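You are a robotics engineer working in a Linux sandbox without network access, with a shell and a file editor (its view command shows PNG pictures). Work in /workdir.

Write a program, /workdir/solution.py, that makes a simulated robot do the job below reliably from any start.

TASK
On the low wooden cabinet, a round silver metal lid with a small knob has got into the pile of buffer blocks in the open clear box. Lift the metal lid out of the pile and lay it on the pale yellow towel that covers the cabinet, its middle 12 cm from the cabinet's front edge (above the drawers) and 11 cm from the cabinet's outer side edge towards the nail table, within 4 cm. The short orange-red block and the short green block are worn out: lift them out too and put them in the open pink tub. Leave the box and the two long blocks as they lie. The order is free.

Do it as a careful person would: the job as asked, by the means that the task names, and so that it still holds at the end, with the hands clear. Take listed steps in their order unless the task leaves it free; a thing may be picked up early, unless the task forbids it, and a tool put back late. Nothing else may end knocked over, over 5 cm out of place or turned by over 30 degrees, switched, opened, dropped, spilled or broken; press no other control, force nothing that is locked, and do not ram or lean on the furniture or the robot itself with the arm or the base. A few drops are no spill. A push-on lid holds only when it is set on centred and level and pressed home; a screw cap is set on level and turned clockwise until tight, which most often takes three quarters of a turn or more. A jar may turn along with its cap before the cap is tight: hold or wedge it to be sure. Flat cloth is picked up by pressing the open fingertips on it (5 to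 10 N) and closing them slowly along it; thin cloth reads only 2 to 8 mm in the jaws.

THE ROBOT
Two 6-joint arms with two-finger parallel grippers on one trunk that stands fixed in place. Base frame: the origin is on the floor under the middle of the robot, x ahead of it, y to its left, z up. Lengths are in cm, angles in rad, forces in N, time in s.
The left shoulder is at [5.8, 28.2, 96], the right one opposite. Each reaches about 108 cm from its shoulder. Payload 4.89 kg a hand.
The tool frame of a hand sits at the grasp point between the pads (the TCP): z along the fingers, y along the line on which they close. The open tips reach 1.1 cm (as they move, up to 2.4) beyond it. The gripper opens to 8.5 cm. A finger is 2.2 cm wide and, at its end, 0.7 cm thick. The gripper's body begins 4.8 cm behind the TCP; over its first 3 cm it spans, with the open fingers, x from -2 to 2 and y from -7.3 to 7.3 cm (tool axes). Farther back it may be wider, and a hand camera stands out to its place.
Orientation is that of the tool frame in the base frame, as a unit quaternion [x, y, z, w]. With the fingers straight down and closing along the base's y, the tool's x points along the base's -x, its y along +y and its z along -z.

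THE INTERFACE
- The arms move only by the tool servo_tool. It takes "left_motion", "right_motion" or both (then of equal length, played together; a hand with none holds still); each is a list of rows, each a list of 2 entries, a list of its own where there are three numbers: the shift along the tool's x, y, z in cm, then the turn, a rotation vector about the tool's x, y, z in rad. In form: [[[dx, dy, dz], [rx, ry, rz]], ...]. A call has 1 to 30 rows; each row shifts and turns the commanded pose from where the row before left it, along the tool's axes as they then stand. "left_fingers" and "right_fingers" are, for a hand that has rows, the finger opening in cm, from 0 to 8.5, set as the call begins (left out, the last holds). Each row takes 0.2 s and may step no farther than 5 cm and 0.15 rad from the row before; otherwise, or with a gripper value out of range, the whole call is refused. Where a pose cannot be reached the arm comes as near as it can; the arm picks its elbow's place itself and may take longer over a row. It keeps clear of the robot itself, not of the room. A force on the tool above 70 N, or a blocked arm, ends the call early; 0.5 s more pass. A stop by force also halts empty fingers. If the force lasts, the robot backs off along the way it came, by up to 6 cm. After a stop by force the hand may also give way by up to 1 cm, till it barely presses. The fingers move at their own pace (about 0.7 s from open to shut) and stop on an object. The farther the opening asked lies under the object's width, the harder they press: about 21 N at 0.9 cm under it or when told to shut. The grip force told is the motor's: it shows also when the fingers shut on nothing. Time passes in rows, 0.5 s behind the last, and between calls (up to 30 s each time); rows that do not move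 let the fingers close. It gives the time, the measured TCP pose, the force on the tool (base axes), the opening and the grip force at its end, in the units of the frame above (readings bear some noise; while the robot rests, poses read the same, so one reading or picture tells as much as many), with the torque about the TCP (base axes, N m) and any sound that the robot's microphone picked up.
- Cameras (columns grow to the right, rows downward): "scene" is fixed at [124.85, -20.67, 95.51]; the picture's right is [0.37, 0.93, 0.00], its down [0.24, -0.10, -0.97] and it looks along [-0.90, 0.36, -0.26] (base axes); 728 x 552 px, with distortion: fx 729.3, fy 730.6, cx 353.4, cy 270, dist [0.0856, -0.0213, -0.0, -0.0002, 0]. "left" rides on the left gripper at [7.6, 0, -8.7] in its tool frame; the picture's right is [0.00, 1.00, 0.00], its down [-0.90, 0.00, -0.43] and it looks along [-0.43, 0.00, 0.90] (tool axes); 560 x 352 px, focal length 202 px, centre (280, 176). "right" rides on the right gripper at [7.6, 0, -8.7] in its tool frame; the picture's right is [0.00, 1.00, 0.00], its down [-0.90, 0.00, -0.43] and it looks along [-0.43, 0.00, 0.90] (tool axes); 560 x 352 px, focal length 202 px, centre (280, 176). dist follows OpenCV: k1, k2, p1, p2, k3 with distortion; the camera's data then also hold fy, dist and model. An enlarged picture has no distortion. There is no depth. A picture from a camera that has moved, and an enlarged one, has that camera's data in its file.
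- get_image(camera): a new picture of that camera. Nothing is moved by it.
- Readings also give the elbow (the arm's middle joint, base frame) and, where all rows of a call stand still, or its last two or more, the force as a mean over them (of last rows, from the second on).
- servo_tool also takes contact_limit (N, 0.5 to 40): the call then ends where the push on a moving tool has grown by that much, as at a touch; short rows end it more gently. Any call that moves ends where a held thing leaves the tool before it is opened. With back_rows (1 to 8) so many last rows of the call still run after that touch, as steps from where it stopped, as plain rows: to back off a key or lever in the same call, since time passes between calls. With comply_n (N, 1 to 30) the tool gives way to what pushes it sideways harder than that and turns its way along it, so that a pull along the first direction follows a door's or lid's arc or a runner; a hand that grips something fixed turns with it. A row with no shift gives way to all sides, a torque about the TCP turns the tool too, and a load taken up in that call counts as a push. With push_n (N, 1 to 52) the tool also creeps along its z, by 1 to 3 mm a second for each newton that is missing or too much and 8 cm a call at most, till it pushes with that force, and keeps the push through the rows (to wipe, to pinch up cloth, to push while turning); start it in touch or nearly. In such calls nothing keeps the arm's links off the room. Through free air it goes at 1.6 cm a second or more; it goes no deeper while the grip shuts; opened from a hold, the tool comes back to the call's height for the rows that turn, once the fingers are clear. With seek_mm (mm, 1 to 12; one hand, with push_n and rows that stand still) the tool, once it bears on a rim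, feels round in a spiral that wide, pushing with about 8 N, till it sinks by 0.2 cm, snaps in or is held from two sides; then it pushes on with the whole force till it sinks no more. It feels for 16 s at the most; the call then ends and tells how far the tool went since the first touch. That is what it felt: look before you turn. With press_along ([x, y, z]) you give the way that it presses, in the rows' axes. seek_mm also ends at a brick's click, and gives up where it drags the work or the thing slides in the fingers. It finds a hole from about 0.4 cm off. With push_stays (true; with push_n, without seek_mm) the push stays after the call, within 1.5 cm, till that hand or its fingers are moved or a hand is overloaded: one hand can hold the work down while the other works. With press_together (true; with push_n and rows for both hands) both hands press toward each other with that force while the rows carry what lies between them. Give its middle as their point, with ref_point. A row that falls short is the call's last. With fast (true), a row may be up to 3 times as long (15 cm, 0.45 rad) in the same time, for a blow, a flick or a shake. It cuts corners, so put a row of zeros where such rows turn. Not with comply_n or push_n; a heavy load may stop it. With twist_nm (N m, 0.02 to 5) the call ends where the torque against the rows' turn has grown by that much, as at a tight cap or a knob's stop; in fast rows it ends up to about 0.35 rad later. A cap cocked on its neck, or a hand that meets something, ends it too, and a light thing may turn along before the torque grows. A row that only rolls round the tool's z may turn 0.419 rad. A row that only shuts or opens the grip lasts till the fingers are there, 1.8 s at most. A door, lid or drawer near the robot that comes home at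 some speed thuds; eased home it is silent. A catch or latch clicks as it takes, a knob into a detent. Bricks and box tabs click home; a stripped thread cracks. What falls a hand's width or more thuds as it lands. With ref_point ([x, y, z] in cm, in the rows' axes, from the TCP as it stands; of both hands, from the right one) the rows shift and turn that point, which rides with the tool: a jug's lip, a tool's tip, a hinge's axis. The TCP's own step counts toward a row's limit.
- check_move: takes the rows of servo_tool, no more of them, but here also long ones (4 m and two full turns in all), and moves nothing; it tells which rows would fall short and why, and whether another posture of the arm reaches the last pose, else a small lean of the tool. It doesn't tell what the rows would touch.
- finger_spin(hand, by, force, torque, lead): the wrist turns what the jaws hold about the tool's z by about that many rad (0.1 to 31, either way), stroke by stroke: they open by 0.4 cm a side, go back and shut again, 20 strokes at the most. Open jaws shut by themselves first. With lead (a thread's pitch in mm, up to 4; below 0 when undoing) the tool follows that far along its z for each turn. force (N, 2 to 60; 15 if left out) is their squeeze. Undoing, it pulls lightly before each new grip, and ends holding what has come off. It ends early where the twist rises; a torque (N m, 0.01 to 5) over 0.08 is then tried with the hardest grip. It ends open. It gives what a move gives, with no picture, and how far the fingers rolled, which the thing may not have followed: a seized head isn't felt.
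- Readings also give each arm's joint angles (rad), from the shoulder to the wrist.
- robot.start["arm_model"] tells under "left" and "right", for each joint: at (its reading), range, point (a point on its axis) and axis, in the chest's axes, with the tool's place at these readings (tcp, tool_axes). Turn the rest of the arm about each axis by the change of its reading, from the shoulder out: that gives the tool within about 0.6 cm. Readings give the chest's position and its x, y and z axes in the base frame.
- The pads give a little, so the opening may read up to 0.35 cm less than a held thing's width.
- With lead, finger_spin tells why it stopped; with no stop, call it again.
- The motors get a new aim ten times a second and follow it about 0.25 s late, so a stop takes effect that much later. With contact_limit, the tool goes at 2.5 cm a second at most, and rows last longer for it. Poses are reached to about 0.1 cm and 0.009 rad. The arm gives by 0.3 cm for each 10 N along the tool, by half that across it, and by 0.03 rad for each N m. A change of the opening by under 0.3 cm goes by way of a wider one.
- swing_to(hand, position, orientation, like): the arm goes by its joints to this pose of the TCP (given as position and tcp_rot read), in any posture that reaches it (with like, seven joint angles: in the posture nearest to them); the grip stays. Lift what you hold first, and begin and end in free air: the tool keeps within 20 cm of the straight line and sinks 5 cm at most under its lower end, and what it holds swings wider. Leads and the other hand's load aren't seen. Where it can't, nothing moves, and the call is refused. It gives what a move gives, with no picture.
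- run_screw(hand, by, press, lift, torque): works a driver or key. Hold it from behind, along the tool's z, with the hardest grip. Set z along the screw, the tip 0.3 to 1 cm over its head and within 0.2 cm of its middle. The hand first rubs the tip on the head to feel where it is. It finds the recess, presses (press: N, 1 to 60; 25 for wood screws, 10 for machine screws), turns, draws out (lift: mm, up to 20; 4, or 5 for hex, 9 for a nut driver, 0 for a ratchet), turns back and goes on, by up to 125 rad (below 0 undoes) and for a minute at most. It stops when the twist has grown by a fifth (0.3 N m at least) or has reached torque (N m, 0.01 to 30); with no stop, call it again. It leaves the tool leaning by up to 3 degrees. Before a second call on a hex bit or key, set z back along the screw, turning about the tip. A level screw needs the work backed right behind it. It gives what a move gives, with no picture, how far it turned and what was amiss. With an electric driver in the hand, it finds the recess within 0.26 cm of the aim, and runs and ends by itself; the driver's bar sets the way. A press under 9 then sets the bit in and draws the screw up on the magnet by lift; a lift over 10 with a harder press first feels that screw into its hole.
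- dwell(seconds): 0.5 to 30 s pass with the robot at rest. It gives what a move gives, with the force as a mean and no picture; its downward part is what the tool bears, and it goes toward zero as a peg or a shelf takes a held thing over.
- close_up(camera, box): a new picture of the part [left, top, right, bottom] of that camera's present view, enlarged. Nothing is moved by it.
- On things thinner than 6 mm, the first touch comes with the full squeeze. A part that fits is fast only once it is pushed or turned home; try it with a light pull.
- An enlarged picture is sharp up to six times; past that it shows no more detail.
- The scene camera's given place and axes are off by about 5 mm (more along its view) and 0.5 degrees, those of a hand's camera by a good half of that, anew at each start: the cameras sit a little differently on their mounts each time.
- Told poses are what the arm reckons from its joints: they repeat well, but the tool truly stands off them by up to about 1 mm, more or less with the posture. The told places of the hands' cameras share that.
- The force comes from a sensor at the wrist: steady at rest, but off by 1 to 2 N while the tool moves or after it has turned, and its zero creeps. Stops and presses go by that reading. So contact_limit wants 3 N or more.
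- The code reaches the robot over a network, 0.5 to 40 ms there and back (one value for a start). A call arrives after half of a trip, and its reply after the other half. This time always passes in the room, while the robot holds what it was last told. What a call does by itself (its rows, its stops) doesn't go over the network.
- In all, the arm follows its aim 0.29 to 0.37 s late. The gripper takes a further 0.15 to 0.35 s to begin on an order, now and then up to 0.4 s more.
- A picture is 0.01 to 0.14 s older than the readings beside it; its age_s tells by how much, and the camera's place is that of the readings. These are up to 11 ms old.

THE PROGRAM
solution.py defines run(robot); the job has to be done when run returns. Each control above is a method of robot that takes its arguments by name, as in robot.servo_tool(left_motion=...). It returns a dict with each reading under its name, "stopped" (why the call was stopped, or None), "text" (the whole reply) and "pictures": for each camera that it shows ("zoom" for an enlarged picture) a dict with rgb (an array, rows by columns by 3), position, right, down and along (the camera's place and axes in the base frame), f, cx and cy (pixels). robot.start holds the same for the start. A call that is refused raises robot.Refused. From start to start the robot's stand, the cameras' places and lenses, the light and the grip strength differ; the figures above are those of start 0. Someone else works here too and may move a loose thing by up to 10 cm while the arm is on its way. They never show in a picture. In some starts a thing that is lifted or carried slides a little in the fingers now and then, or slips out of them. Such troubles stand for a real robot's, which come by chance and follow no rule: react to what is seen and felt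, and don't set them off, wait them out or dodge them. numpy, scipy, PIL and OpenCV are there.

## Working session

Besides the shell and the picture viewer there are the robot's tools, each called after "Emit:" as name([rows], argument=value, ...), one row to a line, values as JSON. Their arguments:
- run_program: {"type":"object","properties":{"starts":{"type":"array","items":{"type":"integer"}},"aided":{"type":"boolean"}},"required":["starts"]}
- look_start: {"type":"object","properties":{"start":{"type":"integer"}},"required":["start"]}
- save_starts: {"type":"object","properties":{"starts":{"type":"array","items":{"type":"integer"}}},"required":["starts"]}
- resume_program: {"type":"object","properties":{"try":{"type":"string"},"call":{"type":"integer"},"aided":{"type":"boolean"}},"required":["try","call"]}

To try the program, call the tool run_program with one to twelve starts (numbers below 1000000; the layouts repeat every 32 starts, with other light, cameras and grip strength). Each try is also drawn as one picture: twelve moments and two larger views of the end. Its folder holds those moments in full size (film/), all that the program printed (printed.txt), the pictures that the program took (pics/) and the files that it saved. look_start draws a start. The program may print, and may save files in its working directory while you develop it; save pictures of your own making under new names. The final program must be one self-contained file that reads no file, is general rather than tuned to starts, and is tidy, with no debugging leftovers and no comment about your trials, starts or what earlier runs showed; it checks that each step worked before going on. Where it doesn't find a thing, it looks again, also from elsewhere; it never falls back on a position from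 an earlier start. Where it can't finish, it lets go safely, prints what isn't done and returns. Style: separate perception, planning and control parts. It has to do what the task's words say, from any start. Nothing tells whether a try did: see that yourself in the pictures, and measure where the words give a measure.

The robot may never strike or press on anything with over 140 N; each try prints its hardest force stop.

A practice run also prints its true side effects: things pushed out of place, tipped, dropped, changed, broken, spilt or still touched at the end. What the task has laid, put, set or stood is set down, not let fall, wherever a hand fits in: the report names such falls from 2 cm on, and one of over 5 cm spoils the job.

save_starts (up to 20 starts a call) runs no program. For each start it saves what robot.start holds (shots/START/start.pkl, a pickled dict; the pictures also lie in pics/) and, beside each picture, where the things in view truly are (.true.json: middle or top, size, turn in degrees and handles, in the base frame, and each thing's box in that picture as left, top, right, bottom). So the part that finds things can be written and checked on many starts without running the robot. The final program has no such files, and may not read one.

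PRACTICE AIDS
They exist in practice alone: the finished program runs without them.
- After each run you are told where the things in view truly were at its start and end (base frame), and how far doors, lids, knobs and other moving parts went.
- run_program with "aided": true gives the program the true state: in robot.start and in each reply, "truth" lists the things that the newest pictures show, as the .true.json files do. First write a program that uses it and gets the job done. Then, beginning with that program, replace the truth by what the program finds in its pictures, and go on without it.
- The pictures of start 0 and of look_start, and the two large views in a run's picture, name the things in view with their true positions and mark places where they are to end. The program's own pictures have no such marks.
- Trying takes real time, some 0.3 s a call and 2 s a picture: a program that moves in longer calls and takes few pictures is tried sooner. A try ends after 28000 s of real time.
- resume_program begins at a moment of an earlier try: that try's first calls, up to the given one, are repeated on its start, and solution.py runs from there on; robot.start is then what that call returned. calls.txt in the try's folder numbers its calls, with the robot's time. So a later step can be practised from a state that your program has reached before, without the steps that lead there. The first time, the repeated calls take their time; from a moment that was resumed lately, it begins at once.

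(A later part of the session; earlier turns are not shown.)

Emit:
run_program(starts=[0,2,3,5,59,6,7,8], aided=true)

```text
start 0: the program ran to its end; ended at 366 s after 194 calls; force stops 0; side effects: orange buffer block was let fall 4 cm into its place; picture: runs/011_start0/film.png
truly, at the start (base frame, cm): plug middle [70.2, 13.5, 66.0], turned 1.0 degrees; cream cabinet towel middle [69.2, -3.4, 59.8], its own corners [[52.7, -25.2, 59.8], [82.7, -25.5, 60.1], [84.3, 16.7, 59.8], [54.4, 17.3, 59.8]], 100% lying open; green buffer block middle [60.2, 13.3, 63.3], turned 0.0 degrees; pink tub middle [61.2, -3.1, 62.1], turned 0.0 degrees; orange buffer block middle [60.2, 9.2, 62.7], turned 0.0 degrees; first chair outer armrest middle [63.5, 43.8, 68.0], turned to -0.0 degrees (shut 0.0, open 100.0); grey buffer block middle [67.0, 12.7, 61.7], turned 1.0 degrees; clear tool box middle [65.0, 11.0, 63.3], turned 0.0 degrees; yellow buffer block middle [67.0, 9.6, 61.7], turned 0.0 degrees
truly, at the end (base frame, cm): plug middle [64.9, -17.0, 61.3], turned 105.0 degrees; cream cabinet towel middle [69.2, -3.4, 59.8], its own corners [[52.7, -25.2, 59.8], [82.7, -25.5, 60.1], [84.3, 16.7, 59.8], [54.4, 17.3, 59.8]], 100% lying open; green buffer block middle [60.9, -5.3, 63.2], turned 0.0 degrees; pink tub middle [61.0, -2.9, 62.1], turned -1.0 degrees; orange buffer block middle [61.0, -0.9, 61.6], turned 175.0 degrees; yellow buffer block middle [67.0, 9.6, 61.7], turned 0.0 degrees; clear tool box middle [65.0, 11.1, 63.3], turned 1.0 degrees; grey buffer block middle [67.0, 12.7, 61.7], turned 2.0 degrees; first cabinet top drawer middle [66.1, -3.7, 49.8], slid to 0.0 (shut 0.0, open 26.0); first chair outer armrest middle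 [63.5, 43.8, 68.0], turned to -0.0 degrees (shut 0.0, open 100.0)
truly, parts that move: first chair outer armrest turns from 0 (shut) to 100 (open) degrees: -0 at the start, -0 to -0 on the way, -0 at the end; first cabinet top drawer slides from 0 (shut) to 260 (open) mm: 0 at the start, 0 to 0 on the way, 0 at the end; first cabinet second drawer slides from 0 (shut) to 260 (open) mm: 0 at the start, 0 to 0 on the way, 0 at the end; first cabinet third drawer slides from 0 (shut) to 260 (open) mm: 0 at the start, 0 to 0 on the way, 0 at the end

start 2: the program ran to its end; ended at 388 s after 184 calls; force stops 0; side effects: wash sink drain1 plug was dropped, not set down; buffer green was dropped, not set down; green buffer block was let fall 9 cm into its place; picture: runs/011_start2/film.png
truly, at the start (base frame, cm): plug middle [70.2, 18.5, 66.0], turned 1.0 degrees; cream cabinet towel middle [69.2, 1.6, 59.8], its own corners [[52.7, -20.2, 59.8], [82.7, -20.5, 60.1], [84.3, 21.7, 59.8], [54.4, 22.3, 59.8]], 100% lying open; green buffer block middle [60.2, 18.3, 63.3], turned 0.0 degrees; pink tub middle [61.2, 1.9, 62.1], turned 0.0 degrees; orange buffer block middle [60.2, 14.2, 62.7], turned 0.0 degrees; first chair outer armrest middle [63.5, 48.8, 68.0], turned to -0.0 degrees (shut 0.0, open 100.0); grey buffer block middle [67.0, 17.7, 61.7], turned 1.0 degrees; clear tool box middle [65.0, 16.0, 63.3], turned 0.0 degrees; yellow buffer block middle [67.0, 14.6, 61.7], turned 0.0 degrees
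truly, at the end (base frame, cm): plug middle [68.9, -4.9, 63.2], turned -167.0 degrees; cream cabinet towel middle [69.2, 1.6, 59.8], its own corners [[52.7, -20.2, 59.8], [82.7, -20.5, 60.1], [84.3, 21.7, 59.8], [54.4, 22.3, 59.8]], 100% lying open; green buffer block middle [60.2, -2.4, 61.4], turned -35.0 degrees; pink tub middle [61.2, 1.6, 62.1], turned -1.0 degrees; orange buffer block middle [61.4, 3.7, 62.7], turned 0.0 degrees; yellow buffer block middle [67.4, 15.2, 61.7], turned 3.0 degrees; clear tool box middle [65.0, 15.7, 63.3], turned -2.0 degrees; grey buffer block middle [67.0, 17.8, 61.7], turned 3.0 degrees; first cabinet top drawer middle [66.1, 1.3, 49.8], slid to 0.0 (shut 0.0, open 26.0); first chair outer armrest middle [63.5, 48.8, 68.0], turned to -0.0 degrees (shut 0.0, open 100.0)
truly, parts that move: first chair outer armrest turns from 0 (shut) to 100 (open) degrees: -0 at the start, -0 to -0 on the way, -0 at the end; first cabinet top drawer slides from 0 (shut) to 260 (open) mm: 0 at the start, 0 to 0 on the way, 0 at the end; first cabinet second drawer slides from 0 (shut) to 260 (open) mm: 0 at the start, 0 to 0 on the way, 0 at the end; first cabinet third drawer slides from 0 (shut) to 260 (open) mm: 0 at the start, 0 to 0 on the way, 0 at the end

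start 3: the program ran to its end; ended at 301 s after 171 calls; force stops 0; side effects: buffer green was dropped, not set down; buffer orange was dropped, not set down; green buffer block was let fall 7 cm into its place; orange buffer block was let fall 6 cm into its place; picture: runs/011_start3/film.png
truly, at the start (base frame, cm): plug middle [65.2, 18.5, 66.0], turned 1.0 degrees; cream cabinet towel middle [64.2, 1.6, 59.8], its own corners [[47.7, -20.2, 59.8], [77.7, -20.5, 60.1], [79.3, 21.7, 59.8], [49.4, 22.3, 59.8]], 100% lying open; green buffer block middle [55.2, 18.3, 63.3], turned 0.0 degrees; pink tub middle [56.2, 1.9, 62.1], turned 0.0 degrees; orange buffer block middle [55.2, 14.2, 62.7], turned 0.0 degrees; first chair outer armrest middle [58.5, 48.8, 68.0], turned to -0.0 degrees (shut 0.0, open 100.0); grey buffer block middle [62.0, 17.7, 61.7], turned 1.0 degrees; clear tool box middle [60.0, 16.0, 63.3], turned 0.0 degrees; yellow buffer block middle [62.0, 14.6, 61.7], turned 0.0 degrees
truly, at the end (base frame, cm): plug middle [59.6, -12.1, 61.4], turned 77.0 degrees; cream cabinet towel middle [64.2, 1.6, 59.8], its own corners [[47.7, -20.2, 59.8], [77.7, -20.5, 60.1], [79.3, 21.7, 59.8], [49.4, 22.3, 59.8]], 100% lying open; green buffer block middle [55.8, 1.0, 61.4], turned 9.0 degrees; pink tub middle [56.1, 1.8, 62.1], turned 1.0 degrees; orange buffer block middle [58.3, 4.1, 62.7], turned 90.0 degrees; yellow buffer block middle [62.1, 14.6, 61.7], turned 0.0 degrees; clear tool box middle [60.0, 16.0, 63.3], turned 1.0 degrees; grey buffer block middle [61.6, 17.3, 61.7], turned 3.0 degrees; first cabinet top drawer middle [61.1, 1.3, 49.8], slid to 0.0 (shut 0.0, open 26.0); first chair outer armrest middle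 [58.5, 48.8, 68.0], turned to -0.0 degrees (shut 0.0, open 100.0)
truly, parts that move: first chair outer armrest turns from 0 (shut) to 100 (open) degrees: -0 at the start, -0 to -0 on the way, -0 at the end; first cabinet top drawer slides from 0 (shut) to 260 (open) mm: 0 at the start, 0 to 0 on the way, 0 at the end; first cabinet second drawer slides from 0 (shut) to 260 (open) mm: 0 at the start, 0 to 0 on the way, 0 at the end; first cabinet third drawer slides from 0 (shut) to 260 (open) mm: 0 at the start, 0 to 0 on the way, 0 at the end

start 5: the program ran to its end; ended at 338 s after 192 calls; force stops 0; side effects: none; picture: runs/011_start5/film.png
truly, at the start (base frame, cm): plug middle [75.2, 13.5, 66.0], turned 1.0 degrees; cream cabinet towel middle [74.2, -3.4, 59.8], its own corners [[57.7, -25.2, 59.8], [87.7, -25.5, 60.1], [89.3, 16.7, 59.8], [59.4, 17.3, 59.8]], 100% lying open; green buffer block middle [65.2, 13.3, 63.3], turned 0.0 degrees; pink tub middle [66.2, -3.1, 62.1], turned 0.0 degrees; orange buffer block middle [65.2, 9.2, 62.7], turned 0.0 degrees; first chair outer armrest middle [68.5, 43.8, 68.0], turned to -0.0 degrees (shut 0.0, open 100.0); clear tool box middle [70.0, 11.0, 63.3], turned 0.0 degrees; grey buffer block middle [72.0, 12.7, 61.7], turned 1.0 degrees; yellow buffer block middle [72.0, 9.6, 61.7], turned 0.0 degrees
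truly, at the end (base frame, cm): plug middle [70.1, -16.8, 61.4], turned 91.0 degrees; cream cabinet towel middle [74.1, -3.4, 59.8], its own corners [[57.6, -25.2, 59.8], [87.6, -25.5, 60.1], [89.3, 16.7, 59.8], [59.4, 17.3, 59.8]], 100% lying open; green buffer block middle [66.4, -5.3, 63.2], turned 1.0 degrees; pink tub middle [66.2, -3.2, 62.1], turned 1.0 degrees; orange buffer block middle [66.3, -0.8, 61.6], turned 1.0 degrees; yellow buffer block middle [72.0, 9.9, 61.7], turned -1.0 degrees; clear tool box middle [70.0, 11.1, 63.3], turned -1.0 degrees; grey buffer block middle [71.4, 12.6, 61.7], turned 1.0 degrees; first cabinet top drawer middle [71.1, -3.7, 49.8], slid to 0.0 (shut 0.0, open 26.0); first chair outer armrest middle [68.5, 43.8, 68.0], turned to -0.0 degrees (shut 0.0, open 100.0)
truly, parts that move: first chair outer armrest turns from 0 (shut) to 100 (open) degrees: -0 at the start, -0 to -0 on the way, -0 at the end; first cabinet top drawer slides from 0 (shut) to 260 (open) mm: 0 at the start, 0 to 0 on the way, 0 at the end; first cabinet second drawer slides from 0 (shut) to 260 (open) mm: 0 at the start, 0 to 0 on the way, 0 at the end; first cabinet third drawer slides from 0 (shut) to 260 (open) mm: 0 at the start, 0 to 0 on the way, 0 at the end

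start 59: the program ran to its end; ended at 443 s after 186 calls; force stops 0; side effects: wash sink drain1 plug was dropped, not set down; buffer green was dropped, not set down; green buffer block was let fall 8 cm into its place; picture: runs/011_start59/film.png
truly, at the start (base frame, cm): plug middle [70.2, 8.5, 66.0], turned 1.0 degrees; cream cabinet towel middle [69.2, -8.4, 59.8], its own corners [[52.7, -30.2, 59.8], [82.7, -30.5, 60.1], [84.3, 11.7, 59.8], [54.4, 12.3, 59.8]], 100% lying open; green buffer block middle [60.2, 8.3, 63.3], turned 0.0 degrees; pink tub middle [61.2, -8.1, 62.1], turned 0.0 degrees; orange buffer block middle [60.2, 4.2, 62.7], turned 0.0 degrees; first chair outer armrest middle [63.5, 38.8, 68.0], turned to -0.0 degrees (shut 0.0, open 100.0); clear tool box middle [65.0, 6.0, 63.3], turned 0.0 degrees; grey buffer block middle [67.0, 7.7, 61.7], turned 1.0 degrees; yellow buffer block middle [67.0, 4.6, 61.7], turned 0.0 degrees; first cabinet top drawer middle [66.1, -8.7, 49.8], slid to 0.0 (shut 0.0, open 26.0)
truly, at the end (base frame, cm): plug middle [68.4, -9.6, 63.2], turned 74.0 degrees; cream cabinet towel middle [69.2, -8.4, 59.8], its own corners [[52.7, -30.2, 59.8], [82.7, -30.5, 60.1], [84.3, 11.7, 59.8], [54.4, 12.3, 59.8]], 100% lying open; green buffer block middle [57.4, -5.6, 61.5], turned -12.0 degrees; pink tub middle [60.6, -7.9, 62.1], turned -2.0 degrees; orange buffer block middle [60.7, -9.5, 61.6], turned 0.0 degrees; yellow buffer block middle [67.1, 5.4, 61.7], turned 6.0 degrees; clear tool box middle [65.0, 6.0, 63.3], turned 0.0 degrees; grey buffer block middle [66.9, 8.0, 61.7], turned 6.0 degrees; first cabinet top drawer middle [66.1, -8.7, 49.8], slid to 0.0 (shut 0.0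, open 26.0); first chair outer armrest middle [63.5, 38.8, 68.0], turned to -0.0 degrees (shut 0.0, open 100.0)
truly, parts that move: first chair outer armrest turns from 0 (shut) to 100 (open) degrees: -0 at the start, -0 to -0 on the way, -0 at the end; first cabinet top drawer slides from 0 (shut) to 260 (open) mm: 0 at the start, 0 to 0 on the way, 0 at the end; first cabinet second drawer slides from 0 (shut) to 260 (open) mm: 0 at the start, 0 to 0 on the way, 0 at the end; first cabinet third drawer slides from 0 (shut) to 260 (open) mm: 0 at the start, 0 to 0 on the way, 0 at the end

start 6: the program ran to its end; ended at 282 s after 147 calls; force stops 0; side effects: none; picture: runs/011_start6/film.png
truly, at the start (base frame, cm): plug middle [70.2, 8.5, 66.0], turned 1.0 degrees; cream cabinet towel middle [69.2, -8.4, 59.8], its own corners [[52.7, -30.2, 59.8], [82.7, -30.5, 60.1], [84.3, 11.7, 59.8], [54.4, 12.3, 59.8]], 100% lying open; green buffer block middle [60.2, 8.3, 63.3], turned 0.0 degrees; pink tub middle [61.2, -8.1, 62.1], turned 0.0 degrees; orange buffer block middle [60.2, 4.2, 62.7], turned 0.0 degrees; first chair outer armrest middle [63.5, 38.8, 68.0], turned to -0.0 degrees (shut 0.0, open 100.0); clear tool box middle [65.0, 6.0, 63.3], turned 0.0 degrees; grey buffer block middle [67.0, 7.7, 61.7], turned 1.0 degrees; yellow buffer block middle [67.0, 4.6, 61.7], turned 0.0 degrees; first cabinet top drawer middle [66.1, -8.7, 49.8], slid to 0.0 (shut 0.0, open 26.0)
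truly, at the end (base frame, cm): plug middle [64.8, -22.0, 61.3], turned 91.0 degrees; cream cabinet towel middle [69.2, -8.4, 59.8], its own corners [[52.7, -30.2, 59.8], [82.7, -30.5, 60.1], [84.3, 11.7, 59.8], [54.4, 12.3, 59.8]], 100% lying open; green buffer block middle [61.2, -8.8, 61.4], turned 0.0 degrees; pink tub middle [61.2, -8.2, 62.1], turned 0.0 degrees; orange buffer block middle [58.4, -10.4, 62.7], turned 1.0 degrees; yellow buffer block middle [67.0, 4.6, 61.7], turned 0.0 degrees; clear tool box middle [65.0, 6.0, 63.3], turned 0.0 degrees; grey buffer block middle [67.0, 7.6, 61.7], turned 1.0 degrees; first cabinet top drawer middle [66.1, -8.7, 49.8], slid to 0.0 (shut 0.0, open 26.0); first chair outer armrest middle [63.5, 38.8, 68.0], turned to -0.0 degrees (shut 0.0, open 100.0)
truly, parts that move: first chair outer armrest turns from 0 (shut) to 100 (open) degrees: -0 at the start, -0 to -0 on the way, -0 at the end; first cabinet top drawer slides from 0 (shut) to 260 (open) mm: 0 at the start, 0 to 0 on the way, 0 at the end; first cabinet second drawer slides from 0 (shut) to 260 (open) mm: 0 at the start, 0 to 0 on the way, 0 at the end; first cabinet third drawer slides from 0 (shut) to 260 (open) mm: 0 at the start, 0 to 0 on the way, 0 at the end

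start 7: the program ran to its end; ended at 272 s after 147 calls; force stops 0; side effects: none; picture: runs/011_start7/film.png
truly, at the start (base frame, cm): plug middle [65.2, 8.5, 66.0], turned 1.0 degrees; cream cabinet towel middle [64.2, -8.4, 59.8], its own corners [[47.7, -30.2, 59.8], [77.7, -30.5, 60.1], [79.3, 11.7, 59.8], [49.4, 12.3, 59.8]], 100% lying open; green buffer block middle [55.2, 8.3, 63.3], turned 0.0 degrees; pink tub middle [56.2, -8.1, 62.1], turned 0.0 degrees; orange buffer block middle [55.2, 4.2, 62.7], turned 0.0 degrees; first chair outer armrest middle [58.5, 38.8, 68.0], turned to -0.0 degrees (shut 0.0, open 100.0); grey buffer block middle [62.0, 7.7, 61.7], turned 1.0 degrees; clear tool box middle [60.0, 6.0, 63.3], turned 0.0 degrees; yellow buffer block middle [62.0, 4.6, 61.7], turned 0.0 degrees; first cabinet top drawer middle [61.1, -8.7, 49.8], slid to 0.0 (shut 0.0, open 26.0)
truly, at the end (base frame, cm): plug middle [59.8, -22.0, 61.4], turned 107.0 degrees; cream cabinet towel middle [64.2, -8.4, 59.8], its own corners [[47.7, -30.2, 59.8], [77.7, -30.5, 60.1], [79.3, 11.7, 59.8], [49.4, 12.3, 59.8]], 100% lying open; green buffer block middle [56.4, -8.9, 61.4], turned 1.0 degrees; pink tub middle [56.2, -8.2, 62.1], turned 0.0 degrees; orange buffer block middle [53.2, -9.6, 62.8], turned 90.0 degrees; yellow buffer block middle [62.0, 4.5, 61.7], turned 0.0 degrees; clear tool box middle [60.0, 6.0, 63.3], turned 0.0 degrees; grey buffer block middle [62.0, 7.7, 61.7], turned 2.0 degrees; first chair outer armrest middle [58.5, 38.8, 68.0], turned to -0.0 degrees (shut 0.0, open 100.0)
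truly, parts that move: first chair outer armrest turns from 0 (shut) to 100 (open) degrees: -0 at the start, -0 to -0 on the way, -0 at the end; first cabinet top drawer slides from 0 (shut) to 260 (open) mm: 0 at the start, 0 to 0 on the way, 0 at the end; first cabinet second drawer slides from 0 (shut) to 260 (open) mm: 0 at the start, 0 to 0 on the way, 0 at the end; first cabinet third drawer slides from 0 (shut) to 260 (open) mm: 0 at the start, 0 to 0 on the way, 0 at the end

start 8: the program ran to its end; ended at 306 s after 164 calls; force stops 0; side effects: none; picture: runs/011_start8/film.png
truly, at the start (base frame, cm): plug middle [70.2, 13.5, 66.0], turned 1.0 degrees; cream cabinet towel middle [69.2, -3.4, 59.8], its own corners [[52.7, -25.2, 59.8], [82.7, -25.5, 60.1], [84.3, 16.7, 59.8], [54.4, 17.3, 59.8]], 100% lying open; green buffer block middle [60.2, 13.3, 63.3], turned 0.0 degrees; pink tub middle [61.2, -3.1, 62.1], turned 0.0 degrees; orange buffer block middle [60.2, 9.2, 62.7], turned 0.0 degrees; first chair outer armrest middle [63.5, 43.8, 68.0], turned to -0.0 degrees (shut 0.0, open 100.0); clear tool box middle [65.0, 11.0, 63.3], turned 0.0 degrees; grey buffer block middle [67.0, 12.7, 61.7], turned 1.0 degrees; yellow buffer block middle [67.0, 9.6, 61.7], turned 0.0 degrees
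truly, at the end (base frame, cm): plug middle [64.8, -17.1, 61.4], turned 94.0 degrees; cream cabinet towel middle [69.2, -3.4, 59.8], its own corners [[52.7, -25.2, 59.8], [82.7, -25.5, 60.1], [84.3, 16.7, 59.8], [54.4, 17.3, 59.8]], 100% lying open; green buffer block middle [61.2, -5.1, 63.2], turned 1.0 degrees; pink tub middle [61.2, -3.1, 62.1], turned 0.0 degrees; orange buffer block middle [61.1, -0.8, 62.7], turned -90.0 degrees; yellow buffer block middle [67.1, 9.5, 61.7], turned 0.0 degrees; clear tool box middle [65.0, 10.9, 63.3], turned 0.0 degrees; grey buffer block middle [67.0, 12.5, 61.7], turned 2.0 degrees; first cabinet top drawer middle [66.1, -3.7, 49.8], slid to 0.0 (shut 0.0, open 26.0); first chair outer armrest middle [63.5, 43.8, 68.0], turned to -0.0 degrees (shut 0.0, open 100.0)
truly, parts that move: first chair outer armrest turns from 0 (shut) to 100 (open) degrees: -0 at the start, -0 to -0 on the way, -0 at the end; first cabinet top drawer slides from 0 (shut) to 260 (open) mm: 0 at the start, 0 to 0 on the way, 0 at the end; first cabinet second drawer slides from 0 (shut) to 260 (open) mm: 0 at the start, 0 to 0 on the way, 0 at the end; first cabinet third drawer slides from 0 (shut) to 260 (open) mm: 0 at the start, 0 to 0 on the way, 0 at the end
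```

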